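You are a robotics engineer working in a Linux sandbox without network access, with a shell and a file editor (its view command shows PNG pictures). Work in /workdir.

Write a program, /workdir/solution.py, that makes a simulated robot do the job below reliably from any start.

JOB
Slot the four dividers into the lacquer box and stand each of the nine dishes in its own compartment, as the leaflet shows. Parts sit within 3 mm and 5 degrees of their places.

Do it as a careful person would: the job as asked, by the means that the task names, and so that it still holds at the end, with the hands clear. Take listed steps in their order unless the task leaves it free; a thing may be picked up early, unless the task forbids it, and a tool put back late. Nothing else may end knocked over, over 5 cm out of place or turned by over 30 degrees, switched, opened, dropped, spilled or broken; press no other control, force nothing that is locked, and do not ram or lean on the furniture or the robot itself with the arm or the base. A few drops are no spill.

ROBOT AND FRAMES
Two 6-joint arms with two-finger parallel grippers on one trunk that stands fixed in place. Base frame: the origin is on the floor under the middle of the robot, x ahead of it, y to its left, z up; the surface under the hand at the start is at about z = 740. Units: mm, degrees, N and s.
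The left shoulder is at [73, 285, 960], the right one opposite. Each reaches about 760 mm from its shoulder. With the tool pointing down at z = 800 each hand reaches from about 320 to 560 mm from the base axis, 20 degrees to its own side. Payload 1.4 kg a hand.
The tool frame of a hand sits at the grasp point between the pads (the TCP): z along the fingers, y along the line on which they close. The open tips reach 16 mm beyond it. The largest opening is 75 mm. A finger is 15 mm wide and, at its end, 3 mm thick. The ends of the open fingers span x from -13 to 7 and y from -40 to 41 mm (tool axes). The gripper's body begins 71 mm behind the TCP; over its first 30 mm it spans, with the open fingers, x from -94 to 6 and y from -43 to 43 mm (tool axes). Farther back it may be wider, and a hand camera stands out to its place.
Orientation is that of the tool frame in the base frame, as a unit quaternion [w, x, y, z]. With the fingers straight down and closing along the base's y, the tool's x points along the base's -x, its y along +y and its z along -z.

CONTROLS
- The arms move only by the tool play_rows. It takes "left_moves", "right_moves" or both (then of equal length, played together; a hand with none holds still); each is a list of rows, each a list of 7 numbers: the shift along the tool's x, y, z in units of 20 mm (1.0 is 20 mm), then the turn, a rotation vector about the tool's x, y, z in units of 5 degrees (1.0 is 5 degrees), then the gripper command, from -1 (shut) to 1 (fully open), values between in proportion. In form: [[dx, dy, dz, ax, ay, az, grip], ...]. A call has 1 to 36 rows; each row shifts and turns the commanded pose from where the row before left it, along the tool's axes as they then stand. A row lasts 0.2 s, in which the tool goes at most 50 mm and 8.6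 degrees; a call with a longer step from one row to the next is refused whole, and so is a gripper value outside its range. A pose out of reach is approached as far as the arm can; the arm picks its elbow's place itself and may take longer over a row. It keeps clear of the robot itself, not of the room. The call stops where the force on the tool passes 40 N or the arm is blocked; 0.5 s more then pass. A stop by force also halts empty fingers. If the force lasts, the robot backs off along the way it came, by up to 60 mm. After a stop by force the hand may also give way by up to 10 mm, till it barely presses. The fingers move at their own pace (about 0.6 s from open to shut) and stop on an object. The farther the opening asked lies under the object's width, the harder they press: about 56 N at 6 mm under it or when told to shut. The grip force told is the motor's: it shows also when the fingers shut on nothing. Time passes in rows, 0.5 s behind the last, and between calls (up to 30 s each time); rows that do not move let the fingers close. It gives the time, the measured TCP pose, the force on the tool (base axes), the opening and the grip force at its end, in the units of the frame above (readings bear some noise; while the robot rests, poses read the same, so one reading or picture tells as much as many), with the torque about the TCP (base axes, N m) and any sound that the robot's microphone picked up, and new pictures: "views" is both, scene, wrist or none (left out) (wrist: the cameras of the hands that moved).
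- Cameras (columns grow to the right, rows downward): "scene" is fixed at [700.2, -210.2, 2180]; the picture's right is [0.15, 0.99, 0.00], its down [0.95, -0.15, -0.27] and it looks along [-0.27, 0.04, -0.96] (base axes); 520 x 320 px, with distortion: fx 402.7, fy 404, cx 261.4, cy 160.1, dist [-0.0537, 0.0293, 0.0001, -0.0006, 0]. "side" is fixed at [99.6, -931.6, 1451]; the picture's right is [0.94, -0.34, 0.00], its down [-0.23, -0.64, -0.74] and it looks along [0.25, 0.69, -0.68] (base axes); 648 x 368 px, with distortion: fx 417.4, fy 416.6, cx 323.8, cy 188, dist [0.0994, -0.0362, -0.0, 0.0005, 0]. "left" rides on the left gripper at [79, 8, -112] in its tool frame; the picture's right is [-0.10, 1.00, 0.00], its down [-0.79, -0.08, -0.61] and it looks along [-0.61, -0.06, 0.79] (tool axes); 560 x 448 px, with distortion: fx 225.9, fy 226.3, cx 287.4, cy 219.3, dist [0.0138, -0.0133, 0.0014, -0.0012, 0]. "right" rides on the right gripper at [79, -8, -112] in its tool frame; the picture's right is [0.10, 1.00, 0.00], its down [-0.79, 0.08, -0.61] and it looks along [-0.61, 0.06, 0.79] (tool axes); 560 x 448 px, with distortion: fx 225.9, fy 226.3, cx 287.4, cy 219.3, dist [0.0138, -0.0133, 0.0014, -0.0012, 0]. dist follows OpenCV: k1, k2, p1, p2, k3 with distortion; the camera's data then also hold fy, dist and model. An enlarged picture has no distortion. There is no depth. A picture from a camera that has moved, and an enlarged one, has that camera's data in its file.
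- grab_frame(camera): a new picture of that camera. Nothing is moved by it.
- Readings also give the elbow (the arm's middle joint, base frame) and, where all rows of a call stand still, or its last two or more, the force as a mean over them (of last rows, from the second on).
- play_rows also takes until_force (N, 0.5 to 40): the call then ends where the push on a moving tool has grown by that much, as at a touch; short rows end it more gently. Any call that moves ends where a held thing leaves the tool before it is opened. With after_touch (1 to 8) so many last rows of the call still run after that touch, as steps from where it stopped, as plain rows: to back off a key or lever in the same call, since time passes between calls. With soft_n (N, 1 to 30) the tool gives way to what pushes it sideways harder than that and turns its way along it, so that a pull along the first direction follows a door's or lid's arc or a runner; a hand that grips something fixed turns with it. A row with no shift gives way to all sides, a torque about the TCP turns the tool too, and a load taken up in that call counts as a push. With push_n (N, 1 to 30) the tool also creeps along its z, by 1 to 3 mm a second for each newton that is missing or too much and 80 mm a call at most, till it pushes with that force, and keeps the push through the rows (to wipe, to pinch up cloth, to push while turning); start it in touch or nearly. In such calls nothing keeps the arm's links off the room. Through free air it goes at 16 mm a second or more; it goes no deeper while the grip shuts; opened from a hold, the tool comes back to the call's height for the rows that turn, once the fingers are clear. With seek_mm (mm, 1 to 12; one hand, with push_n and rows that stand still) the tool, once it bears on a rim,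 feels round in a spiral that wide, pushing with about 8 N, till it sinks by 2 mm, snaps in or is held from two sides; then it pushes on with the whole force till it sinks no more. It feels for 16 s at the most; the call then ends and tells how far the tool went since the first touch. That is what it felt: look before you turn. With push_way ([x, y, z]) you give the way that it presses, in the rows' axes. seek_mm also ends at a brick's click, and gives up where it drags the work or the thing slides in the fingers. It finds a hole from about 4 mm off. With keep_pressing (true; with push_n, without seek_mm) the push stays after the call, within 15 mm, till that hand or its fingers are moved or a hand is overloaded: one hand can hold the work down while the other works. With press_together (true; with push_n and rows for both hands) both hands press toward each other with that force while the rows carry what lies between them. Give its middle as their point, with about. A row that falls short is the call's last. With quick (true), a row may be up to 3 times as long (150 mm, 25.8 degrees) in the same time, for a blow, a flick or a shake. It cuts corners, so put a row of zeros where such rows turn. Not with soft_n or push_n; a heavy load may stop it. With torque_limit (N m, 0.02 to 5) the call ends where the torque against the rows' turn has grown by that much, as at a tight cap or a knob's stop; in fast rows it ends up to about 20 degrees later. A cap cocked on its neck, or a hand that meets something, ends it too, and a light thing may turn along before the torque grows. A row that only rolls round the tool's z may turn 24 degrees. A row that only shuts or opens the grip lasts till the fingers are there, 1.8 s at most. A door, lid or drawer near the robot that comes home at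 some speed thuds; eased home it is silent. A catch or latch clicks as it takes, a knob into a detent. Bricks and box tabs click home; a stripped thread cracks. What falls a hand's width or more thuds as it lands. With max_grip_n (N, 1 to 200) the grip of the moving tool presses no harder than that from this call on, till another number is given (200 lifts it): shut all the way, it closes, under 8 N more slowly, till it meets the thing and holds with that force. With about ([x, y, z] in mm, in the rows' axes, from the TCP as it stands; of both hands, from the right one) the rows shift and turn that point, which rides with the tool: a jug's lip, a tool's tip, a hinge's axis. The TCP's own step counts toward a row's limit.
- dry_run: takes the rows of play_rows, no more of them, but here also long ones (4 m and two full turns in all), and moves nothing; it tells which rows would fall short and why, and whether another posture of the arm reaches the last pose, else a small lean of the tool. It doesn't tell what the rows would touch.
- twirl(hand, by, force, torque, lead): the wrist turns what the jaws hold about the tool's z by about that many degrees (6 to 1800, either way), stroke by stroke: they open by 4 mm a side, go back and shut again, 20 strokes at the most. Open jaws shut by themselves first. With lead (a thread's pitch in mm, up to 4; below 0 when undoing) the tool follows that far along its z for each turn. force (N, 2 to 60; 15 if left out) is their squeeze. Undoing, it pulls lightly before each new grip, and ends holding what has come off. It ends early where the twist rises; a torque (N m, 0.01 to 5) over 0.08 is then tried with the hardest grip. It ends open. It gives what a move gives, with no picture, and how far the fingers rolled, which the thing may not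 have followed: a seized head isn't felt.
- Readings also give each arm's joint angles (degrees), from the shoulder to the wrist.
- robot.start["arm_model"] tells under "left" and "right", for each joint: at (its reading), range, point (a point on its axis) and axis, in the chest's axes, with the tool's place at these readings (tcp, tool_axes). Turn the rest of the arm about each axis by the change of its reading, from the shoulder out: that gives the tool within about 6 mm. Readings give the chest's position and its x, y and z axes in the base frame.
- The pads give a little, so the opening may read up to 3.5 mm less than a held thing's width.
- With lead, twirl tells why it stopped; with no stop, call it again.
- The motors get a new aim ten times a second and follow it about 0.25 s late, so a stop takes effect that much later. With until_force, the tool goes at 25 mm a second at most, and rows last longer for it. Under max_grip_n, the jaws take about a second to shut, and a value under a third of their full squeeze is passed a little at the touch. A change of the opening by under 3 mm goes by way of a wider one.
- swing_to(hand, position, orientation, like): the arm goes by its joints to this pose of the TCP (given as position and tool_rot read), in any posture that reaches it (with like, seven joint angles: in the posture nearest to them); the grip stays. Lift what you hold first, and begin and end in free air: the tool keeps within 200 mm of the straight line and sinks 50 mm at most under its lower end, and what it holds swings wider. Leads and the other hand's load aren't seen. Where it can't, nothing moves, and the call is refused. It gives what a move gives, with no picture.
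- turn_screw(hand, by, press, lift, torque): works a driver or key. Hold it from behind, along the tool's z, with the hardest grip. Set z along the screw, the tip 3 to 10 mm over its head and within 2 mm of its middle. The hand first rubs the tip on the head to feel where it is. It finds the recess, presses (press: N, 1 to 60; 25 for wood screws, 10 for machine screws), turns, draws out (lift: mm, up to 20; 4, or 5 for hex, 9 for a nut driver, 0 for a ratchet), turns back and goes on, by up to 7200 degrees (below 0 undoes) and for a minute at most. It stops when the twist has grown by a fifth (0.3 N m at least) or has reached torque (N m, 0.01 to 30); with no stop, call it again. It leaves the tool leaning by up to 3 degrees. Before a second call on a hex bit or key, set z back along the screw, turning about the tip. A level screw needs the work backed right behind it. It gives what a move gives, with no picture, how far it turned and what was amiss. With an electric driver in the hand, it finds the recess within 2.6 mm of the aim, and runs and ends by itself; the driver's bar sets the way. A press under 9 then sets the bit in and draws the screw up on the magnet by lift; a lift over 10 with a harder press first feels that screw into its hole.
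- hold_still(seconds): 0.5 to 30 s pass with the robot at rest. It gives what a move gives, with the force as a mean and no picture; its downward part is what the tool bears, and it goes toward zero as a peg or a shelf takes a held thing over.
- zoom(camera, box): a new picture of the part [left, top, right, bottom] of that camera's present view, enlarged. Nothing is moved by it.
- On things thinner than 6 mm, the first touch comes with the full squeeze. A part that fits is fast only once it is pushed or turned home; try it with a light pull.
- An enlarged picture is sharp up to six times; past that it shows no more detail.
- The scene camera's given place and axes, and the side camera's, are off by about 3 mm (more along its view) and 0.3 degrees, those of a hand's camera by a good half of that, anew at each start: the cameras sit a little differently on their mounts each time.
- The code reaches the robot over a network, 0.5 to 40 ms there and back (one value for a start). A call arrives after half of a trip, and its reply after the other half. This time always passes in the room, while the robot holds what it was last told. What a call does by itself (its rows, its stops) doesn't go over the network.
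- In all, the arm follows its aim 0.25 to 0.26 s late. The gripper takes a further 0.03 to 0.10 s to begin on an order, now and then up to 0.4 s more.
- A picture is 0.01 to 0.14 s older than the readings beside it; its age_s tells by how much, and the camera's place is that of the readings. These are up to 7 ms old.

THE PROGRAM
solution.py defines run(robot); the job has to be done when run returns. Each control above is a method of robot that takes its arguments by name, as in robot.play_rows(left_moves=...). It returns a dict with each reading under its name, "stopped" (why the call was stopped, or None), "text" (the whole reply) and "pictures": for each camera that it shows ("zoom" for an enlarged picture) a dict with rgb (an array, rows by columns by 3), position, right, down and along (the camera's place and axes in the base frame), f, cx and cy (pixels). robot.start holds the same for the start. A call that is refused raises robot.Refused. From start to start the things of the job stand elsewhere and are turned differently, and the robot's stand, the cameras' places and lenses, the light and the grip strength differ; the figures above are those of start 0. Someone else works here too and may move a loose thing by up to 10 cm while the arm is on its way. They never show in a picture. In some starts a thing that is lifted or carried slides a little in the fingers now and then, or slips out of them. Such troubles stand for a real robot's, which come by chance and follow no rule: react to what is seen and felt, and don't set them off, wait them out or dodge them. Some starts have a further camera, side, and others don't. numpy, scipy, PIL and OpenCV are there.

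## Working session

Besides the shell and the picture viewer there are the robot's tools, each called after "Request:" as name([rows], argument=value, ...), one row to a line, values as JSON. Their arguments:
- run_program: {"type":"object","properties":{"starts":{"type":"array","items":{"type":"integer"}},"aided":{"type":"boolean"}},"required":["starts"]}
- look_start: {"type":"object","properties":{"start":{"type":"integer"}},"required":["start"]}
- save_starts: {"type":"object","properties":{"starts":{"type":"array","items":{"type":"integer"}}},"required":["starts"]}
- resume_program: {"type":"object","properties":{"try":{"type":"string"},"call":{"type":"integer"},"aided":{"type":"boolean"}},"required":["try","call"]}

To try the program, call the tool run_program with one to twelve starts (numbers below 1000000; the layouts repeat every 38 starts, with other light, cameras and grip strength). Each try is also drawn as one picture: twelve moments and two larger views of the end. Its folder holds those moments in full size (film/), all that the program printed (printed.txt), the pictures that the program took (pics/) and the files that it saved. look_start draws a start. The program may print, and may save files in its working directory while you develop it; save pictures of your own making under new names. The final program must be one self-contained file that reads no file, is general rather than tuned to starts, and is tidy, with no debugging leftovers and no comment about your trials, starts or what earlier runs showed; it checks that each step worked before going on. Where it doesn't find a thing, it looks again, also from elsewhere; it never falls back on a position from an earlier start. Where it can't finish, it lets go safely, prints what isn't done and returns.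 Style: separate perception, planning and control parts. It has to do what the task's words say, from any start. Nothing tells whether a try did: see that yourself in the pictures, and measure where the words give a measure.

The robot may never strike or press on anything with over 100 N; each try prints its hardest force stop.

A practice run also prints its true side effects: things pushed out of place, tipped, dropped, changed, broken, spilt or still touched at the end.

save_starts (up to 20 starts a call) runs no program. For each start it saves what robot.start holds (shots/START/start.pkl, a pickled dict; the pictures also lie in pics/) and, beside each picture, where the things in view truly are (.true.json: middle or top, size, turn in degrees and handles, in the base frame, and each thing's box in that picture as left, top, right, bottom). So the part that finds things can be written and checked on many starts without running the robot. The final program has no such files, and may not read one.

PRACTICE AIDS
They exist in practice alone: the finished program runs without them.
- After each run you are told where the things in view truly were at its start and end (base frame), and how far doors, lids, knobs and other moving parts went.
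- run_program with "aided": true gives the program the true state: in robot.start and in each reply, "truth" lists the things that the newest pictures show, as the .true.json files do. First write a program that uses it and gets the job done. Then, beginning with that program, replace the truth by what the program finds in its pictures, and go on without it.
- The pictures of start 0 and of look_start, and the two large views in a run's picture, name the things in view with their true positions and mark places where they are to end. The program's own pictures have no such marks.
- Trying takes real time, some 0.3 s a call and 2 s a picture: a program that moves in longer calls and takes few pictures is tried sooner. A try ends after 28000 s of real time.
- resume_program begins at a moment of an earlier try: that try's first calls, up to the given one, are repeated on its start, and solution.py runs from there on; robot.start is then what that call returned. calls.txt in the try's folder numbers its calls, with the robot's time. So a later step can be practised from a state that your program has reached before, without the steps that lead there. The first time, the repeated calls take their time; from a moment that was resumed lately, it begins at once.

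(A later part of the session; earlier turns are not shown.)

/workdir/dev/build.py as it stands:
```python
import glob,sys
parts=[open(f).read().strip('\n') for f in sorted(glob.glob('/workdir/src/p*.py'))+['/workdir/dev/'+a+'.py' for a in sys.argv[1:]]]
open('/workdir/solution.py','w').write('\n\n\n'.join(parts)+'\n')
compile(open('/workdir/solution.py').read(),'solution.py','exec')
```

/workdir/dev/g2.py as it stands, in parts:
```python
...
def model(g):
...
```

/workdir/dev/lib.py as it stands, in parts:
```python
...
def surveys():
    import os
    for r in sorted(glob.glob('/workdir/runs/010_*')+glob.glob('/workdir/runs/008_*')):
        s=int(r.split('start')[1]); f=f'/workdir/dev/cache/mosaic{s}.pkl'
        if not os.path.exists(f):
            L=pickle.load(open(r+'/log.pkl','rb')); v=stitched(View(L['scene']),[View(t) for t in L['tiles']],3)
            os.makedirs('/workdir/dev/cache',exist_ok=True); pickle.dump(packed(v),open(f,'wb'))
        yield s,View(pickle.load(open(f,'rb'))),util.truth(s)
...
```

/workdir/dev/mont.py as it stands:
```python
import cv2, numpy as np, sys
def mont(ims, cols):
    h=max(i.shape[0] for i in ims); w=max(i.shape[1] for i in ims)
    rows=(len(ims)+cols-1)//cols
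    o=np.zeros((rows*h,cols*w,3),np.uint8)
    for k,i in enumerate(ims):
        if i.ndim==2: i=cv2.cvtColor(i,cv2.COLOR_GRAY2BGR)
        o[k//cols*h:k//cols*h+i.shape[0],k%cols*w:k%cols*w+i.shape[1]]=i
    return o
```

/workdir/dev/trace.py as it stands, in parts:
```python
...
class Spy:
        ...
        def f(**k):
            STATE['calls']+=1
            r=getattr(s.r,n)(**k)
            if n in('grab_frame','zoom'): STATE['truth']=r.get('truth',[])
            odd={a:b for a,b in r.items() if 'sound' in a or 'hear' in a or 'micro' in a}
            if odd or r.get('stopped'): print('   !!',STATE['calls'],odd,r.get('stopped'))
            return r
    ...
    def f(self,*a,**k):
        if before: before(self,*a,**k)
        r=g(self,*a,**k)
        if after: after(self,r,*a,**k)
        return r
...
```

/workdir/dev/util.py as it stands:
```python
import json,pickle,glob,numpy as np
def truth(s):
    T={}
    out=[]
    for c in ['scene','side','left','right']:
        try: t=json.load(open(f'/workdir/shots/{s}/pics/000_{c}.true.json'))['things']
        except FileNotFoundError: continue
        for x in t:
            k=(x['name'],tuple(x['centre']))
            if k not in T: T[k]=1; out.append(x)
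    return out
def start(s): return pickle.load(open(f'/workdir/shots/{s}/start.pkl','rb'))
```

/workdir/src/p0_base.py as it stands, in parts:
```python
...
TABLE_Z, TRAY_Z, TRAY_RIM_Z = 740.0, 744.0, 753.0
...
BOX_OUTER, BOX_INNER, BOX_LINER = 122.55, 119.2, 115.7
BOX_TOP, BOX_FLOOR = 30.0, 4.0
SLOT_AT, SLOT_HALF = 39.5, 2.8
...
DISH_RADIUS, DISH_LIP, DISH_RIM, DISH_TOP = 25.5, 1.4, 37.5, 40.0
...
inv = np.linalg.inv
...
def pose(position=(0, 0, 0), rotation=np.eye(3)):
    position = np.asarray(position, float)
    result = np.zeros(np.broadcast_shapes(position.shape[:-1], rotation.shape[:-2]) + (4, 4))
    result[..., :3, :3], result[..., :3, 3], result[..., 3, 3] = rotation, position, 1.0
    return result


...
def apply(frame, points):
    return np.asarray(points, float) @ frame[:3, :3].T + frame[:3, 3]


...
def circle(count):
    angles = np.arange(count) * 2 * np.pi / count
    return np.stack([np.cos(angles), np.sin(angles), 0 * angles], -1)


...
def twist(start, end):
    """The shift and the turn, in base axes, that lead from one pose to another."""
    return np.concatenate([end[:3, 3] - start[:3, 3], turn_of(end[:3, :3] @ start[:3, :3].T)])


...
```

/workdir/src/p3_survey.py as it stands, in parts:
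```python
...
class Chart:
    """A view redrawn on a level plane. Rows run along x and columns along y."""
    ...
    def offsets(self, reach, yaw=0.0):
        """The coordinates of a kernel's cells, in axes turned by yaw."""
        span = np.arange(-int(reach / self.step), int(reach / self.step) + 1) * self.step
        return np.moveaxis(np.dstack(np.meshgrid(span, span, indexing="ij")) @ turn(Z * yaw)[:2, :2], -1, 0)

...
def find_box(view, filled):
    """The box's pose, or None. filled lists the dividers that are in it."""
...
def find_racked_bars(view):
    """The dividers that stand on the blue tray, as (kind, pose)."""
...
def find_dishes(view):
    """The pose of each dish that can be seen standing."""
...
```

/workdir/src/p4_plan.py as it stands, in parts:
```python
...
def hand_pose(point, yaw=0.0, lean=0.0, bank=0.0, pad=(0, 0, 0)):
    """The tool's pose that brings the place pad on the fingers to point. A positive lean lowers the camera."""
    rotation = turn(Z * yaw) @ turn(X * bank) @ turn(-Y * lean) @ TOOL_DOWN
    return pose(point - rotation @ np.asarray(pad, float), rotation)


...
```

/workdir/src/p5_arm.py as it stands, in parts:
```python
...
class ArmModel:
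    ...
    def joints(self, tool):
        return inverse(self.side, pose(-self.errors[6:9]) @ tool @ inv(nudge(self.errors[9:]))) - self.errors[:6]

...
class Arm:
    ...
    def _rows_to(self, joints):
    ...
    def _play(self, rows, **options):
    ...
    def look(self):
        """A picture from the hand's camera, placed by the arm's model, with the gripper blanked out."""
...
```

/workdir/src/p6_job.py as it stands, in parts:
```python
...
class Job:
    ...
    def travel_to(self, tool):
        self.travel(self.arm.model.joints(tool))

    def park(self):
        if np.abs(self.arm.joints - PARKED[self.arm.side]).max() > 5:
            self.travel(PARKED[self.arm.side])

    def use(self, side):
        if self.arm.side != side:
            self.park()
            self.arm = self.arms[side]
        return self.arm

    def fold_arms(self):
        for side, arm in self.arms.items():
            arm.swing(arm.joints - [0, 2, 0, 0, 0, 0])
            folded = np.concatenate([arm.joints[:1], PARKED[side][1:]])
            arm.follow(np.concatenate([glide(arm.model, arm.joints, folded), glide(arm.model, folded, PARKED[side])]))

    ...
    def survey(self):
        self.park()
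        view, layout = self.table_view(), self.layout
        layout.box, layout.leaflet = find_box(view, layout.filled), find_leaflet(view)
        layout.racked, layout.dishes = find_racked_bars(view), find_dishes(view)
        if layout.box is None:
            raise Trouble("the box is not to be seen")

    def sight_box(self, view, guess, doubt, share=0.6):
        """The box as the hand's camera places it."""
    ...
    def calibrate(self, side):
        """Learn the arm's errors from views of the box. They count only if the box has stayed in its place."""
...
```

View /workdir/dev/a.png

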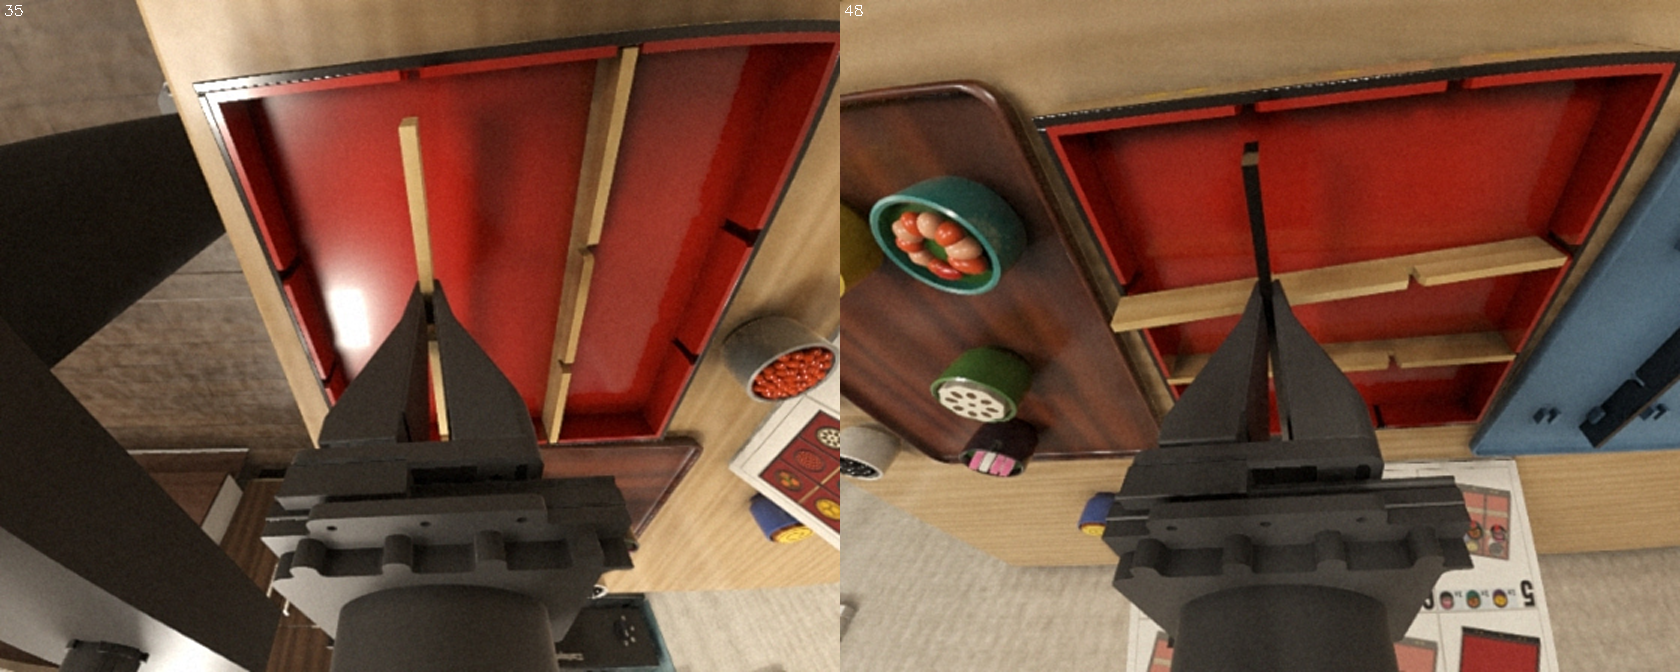

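```bash
cd /workdir; sed -i 's/BOX_TOP, BOX_FLOOR = 30.0, 4.0/BOX_TOP, BOX_FLOOR = 30.0, 7.0/' src/p0_base.py
cat > dev/exp1.py <<'E'
def work(self):
    self.fold_arms(); self.survey(); self.calibrate('left')
    arm=self.use('left'); box=self.layout.box; rng=np.random.default_rng(1); out=[]
    for place,yaw in (((39,-55,60),90),((-60,40,60),0)):
        tool=box@hand_pose(np.array(place,float),yaw,0)
        self.travel_to(tool); q0=arm.model.joints(tool)
        for mode in ('runup','runfast','dither'):
            for k in range(8):
                q=q0+rng.normal(size=6)*0.2; F=arm.FRICTION; d=np.array([1,1,1,-1,1,1]); rows=[]
                if mode=='runup': seq=[-(F+1.0)]*3+[F-0.8,F-0.5,F-0.25,F-0.08,F,F,F,0*F]
                elif mode=='runfast': seq=[-(F+1.0)]*3+[F,F,F,F,0*F]
                else: seq=[s*F*a for s,a in zip([1,-1]*20,np.linspace(2.6,0.6,15)) for _ in (0,1)]+[0*F]
                for o in seq: rows+=arm._rows_to(q+d*o)
                arm._play(rows)
                seen=self.sight_box(arm.look(),box,2)
                out.append((place,mode,arm.joints-q,twist(arm.model.tool(q),arm.tool),twist(arm.tool,box@inv(seen)@arm.tool)))
            a=[np.array([o[i] for o in out[-8:]]) for i in (2,3,4)]
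            print('RES',place,mode,'joint mean',a[0].mean(0),'sd',a[0].std(0)); print('RES   tcp sd',a[1].std(0),'hidden sd',a[2].std(0))
    self.park()
Job.work=work
E
python3 dev/build.py trace exp1
```

```text
(no output)
```

Request:
run_program(starts=[3])

```text
start 3: the program ran to its end; ended at 311 s after 146 calls; force stops 0; side effects: none; picture: runs/013_start3/film.png
truly, at the start (base frame, mm): lacquer box middle [415.0, 1.0, 755.0], turned -87.0 degrees; plain divider middle [465.0, 310.0, 755.0], turned 0.0 degrees; black divider middle [465.0, 360.0, 755.0], turned 0.0 degrees; plain divider middle [465.0, 210.0, 755.0], turned 0.0 degrees; black divider middle [465.0, 260.0, 755.0], turned 0.0 degrees; black bean dish middle [563.0, -436.0, 760.0], turned 100.0 degrees; egg roll dish middle [732.0, -266.0, 760.0], turned -129.0 degrees; kelp roll dish middle [348.0, -274.0, 764.0], turned -16.0 degrees; fish cake dish middle [553.0, -290.0, 764.0], turned -40.0 degrees; prawn dish middle [348.0, -192.0, 764.0], turned 58.0 degrees; chestnut dish middle [476.0, -448.0, 760.0], turned 53.0 degrees; lotus root dish middle [463.0, -248.0, 764.0], turned -166.0 degrees; salmon roe dish middle [595.0, -40.0, 760.0], turned 117.0 degrees; carrot dish middle [363.0, -480.0, 760.0], turned 106.0 degrees; serving tray middle [448.0, -274.0, 746.0], turned -90.0 degrees; divider tray middle [465.0, 285.0, 746.0], turned -90.0 degrees
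truly, at the end (base frame, mm): lacquer box middle [415.0, 1.0, 755.0], turned -87.0 degrees; plain divider middle [465.0, 310.0, 755.0], turned 0.0 degrees; black divider middle [465.0, 360.0, 755.0], turned 0.0 degrees; plain divider middle [465.0, 210.0, 755.0], turned 0.0 degrees; black divider middle [465.0, 260.0, 755.0], turned 0.0 degrees; black bean dish middle [563.0, -436.0, 760.0], turned 100.0 degrees; egg roll dish middle [732.0, -266.0, 760.0], turned -129.0 degrees; kelp roll dish middle [348.0, -274.0, 764.0], turned -16.0 degrees; fish cake dish middle [553.0, -290.0, 764.0], turned -40.0 degrees; prawn dish middle [348.0, -192.0, 764.0], turned 58.0 degrees; chestnut dish middle [476.0, -448.0, 760.0], turned 53.0 degrees; lotus root dish middle [463.0, -248.0, 764.0], turned -166.0 degrees; salmon roe dish middle [595.0, -40.0, 760.0], turned 117.0 degrees; carrot dish middle [363.0, -480.0, 760.0], turned 106.0 degrees
```

```bash
cd /workdir; grep -E "RES|Trace|Error" runs/013_start3/printed.txt
```

```text
RES (39, -55, 60) runup joint mean [ -0.07  -0.03   0.43  -0.27  -0.22 -13.63] sd [0.08 0.41 0.69 0.4  0.09 0.15]
RES   tcp sd [0.59 0.75 1.31 0.15 0.15 0.16] hidden sd [0.4  0.4  0.12 0.02 0.07 0.06]
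RES (39, -55, 60) runfast joint mean [ -0.09  -0.14   0.39  -0.23  -0.1  -13.39] sd [0.08 0.41 0.7  0.39 0.12 0.17]
RES   tcp sd [1.03 1.06 2.66 0.13 0.14 0.18] hidden sd [0.49 0.34 0.2  0.04 0.06 0.04]
RES (39, -55, 60) dither joint mean [ -0.01   0.06   0.46  -0.33  -0.08 -13.55] sd [0.09 0.25 0.67 0.35 0.05 0.17]
RES   tcp sd [1.71 1.45 1.37 0.19 0.34 0.19] hidden sd [0.41 0.47 0.13 0.05 0.05 0.06]
RES (-60, 40, 60) runup joint mean [ 0.08 -0.13  0.61 -0.49 -0.27 -0.03] sd [0.08 0.12 0.19 0.19 0.06 0.14]
RES   tcp sd [0.69 0.53 0.83 0.1  0.11 0.13] hidden sd [0.22 0.26 0.14 0.07 0.03 0.03]
RES (-60, 40, 60) runfast joint mean [ 0.05 -0.29  0.38 -0.29 -0.17  0.07] sd [0.15 0.21 0.29 0.16 0.08 0.17]
RES   tcp sd [1.31 1.49 1.64 0.19 0.25 0.13] hidden sd [0.37 0.41 0.1  0.05 0.08 0.07]
RES (-60, 40, 60) dither joint mean [ 0.15 -0.25  0.57 -0.32 -0.12  0.01] sd [0.13 0.16 0.37 0.28 0.07 0.13]
RES   tcp sd [1.07 1.17 1.62 0.12 0.15 0.1 ] hidden sd [0.41 0.47 0.11 0.03 0.08 0.07]
```

```bash
cd /workdir; cat >> src/p3_survey.py <<'E'


def find_free_spots(view, things):
    """Places among the things where a dish can stand: the wood of the table or of a tray runs on all round them."""
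    chart = Chart(view, TRAY_Z - 2, 4.0)
    red, green, blue = np.moveaxis(np.log(cv2.GaussianBlur(chart.rgb, (0, 0), 1) + 10), -1, 0)
    disc = (np.hypot(*chart.offsets(DISH_RADIUS + 22)) < DISH_RADIUS + 20).astype(np.uint8)
    change = sum(cv2.morphologyEx(layer, cv2.MORPH_GRADIENT, disc) for layer in (green / 3, red - green, green - blue))
    among = cv2.convexHull(np.float32(things)[:, :2])
    spots = []
    for place in chart.places[(change < 0.42) & (red > blue + 0.2)]:
        if (cv2.pointPolygonTest(among, tuple(place[:2]), False) > 0
                and all(np.linalg.norm(place - other) > 26 for other in spots)):
            spots.append(place)
    return [pose(place) for place in spots]
E
cd dev; cat > t11.py <<'E'
from lib import *
ims=[]
for s,v,T in surveys():
    box=find_box(v,[]); d=find_dishes(v); b=find_racked_bars(v)
    th=[f[:3,3] for f in [*d.values(),*[x[1] for x in b]]]+list(apply(box,circle(8)*100))
    t=time.time(); sp=find_free_spots(v,th); print(s,len(sp),time.time()-t)
    c=Chart(v,742,3.0); im=np.ascontiguousarray(c.rgb[...,::-1].clip(0,255).astype(np.uint8))
    for p in sp: cv2.circle(im,(int((p[1,3]+800)/3),int((p[0,3]-60)/3)),2,(0,255,0),-1)
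    ims.append(im)
cv2.imwrite('a.png',mont(ims[:9],3))
E
python3 t11.py
```

```text
Traceback (most recent call last):
  File "/workdir/dev/t11.py", line 6, in <module>
    t=time.time(); sp=find_free_spots(v,th); print(s,len(sp),time.time()-t)
                      ~~~~~~~~~~~~~~~^^^^^^
  File "/workdir/src/p3_survey.py", line 200, in find_free_spots
    among = cv2.convexHull(np.float32(things)[:, :2])
cv2.error: OpenCV(4.12.0) /io/opencv/modules/imgproc/src/convhull.cpp:143: error: (-215:Assertion failed) total >= 0 && (depth == CV_32F || depth == CV_32S) in function 'convexHull'
```

View /workdir/dev/a.png

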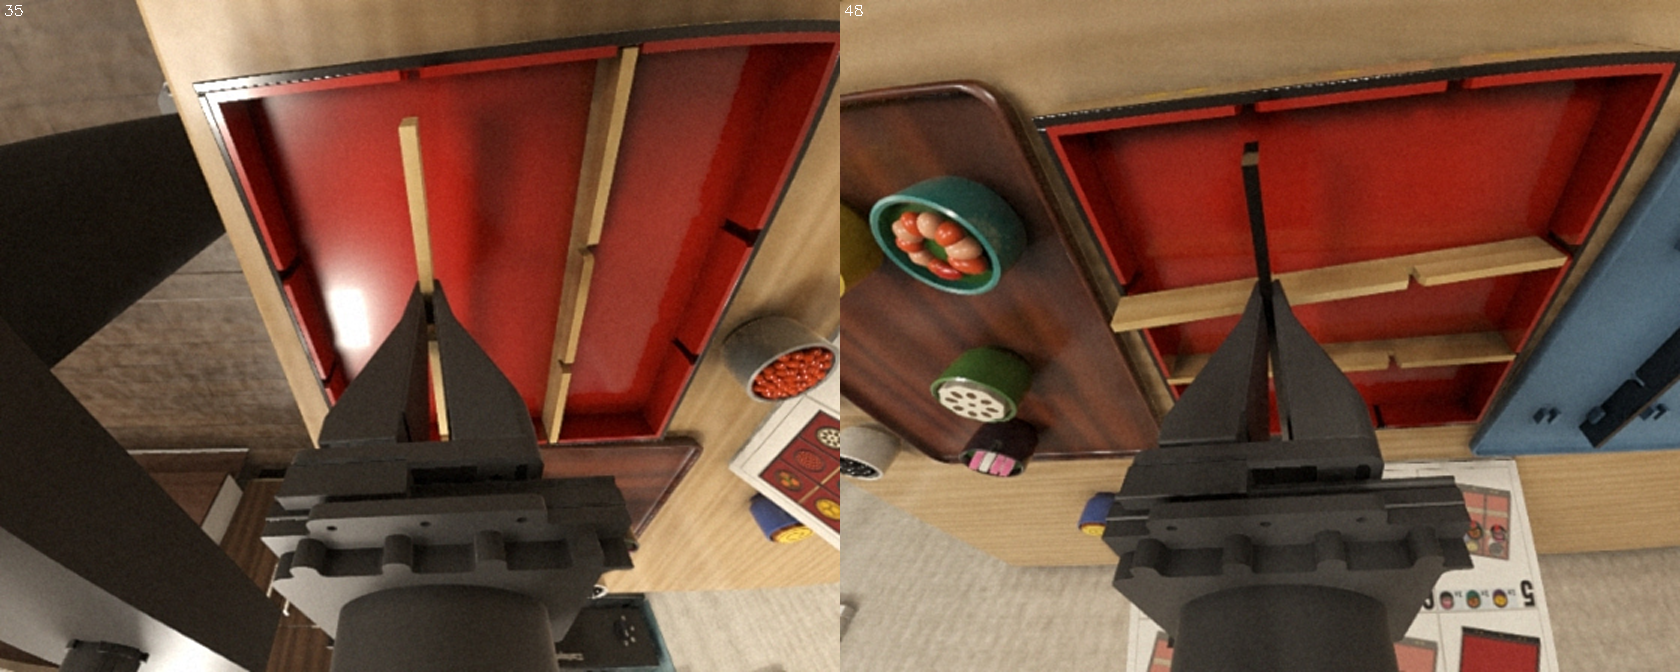

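```bash
cd /workdir; sed -i 's/cv2.convexHull(np.float32(things)\[:, :2\])/cv2.convexHull(np.float32([place[:2] for place in things]))/' src/p3_survey.py; cd dev; rm a.png; python3 t11.py
```

```text
0 25 0.11026620864868164
15 43 0.11520075798034668
12 47 0.12078499794006348
17 35 0.09839320182800293
22 35 0.08546733856201172
24 53 0.16550254821777344
28 64 0.18339896202087402
34 46 0.11800861358642578
6 28 0.08282995223999023
7 40 0.18145418167114258
```

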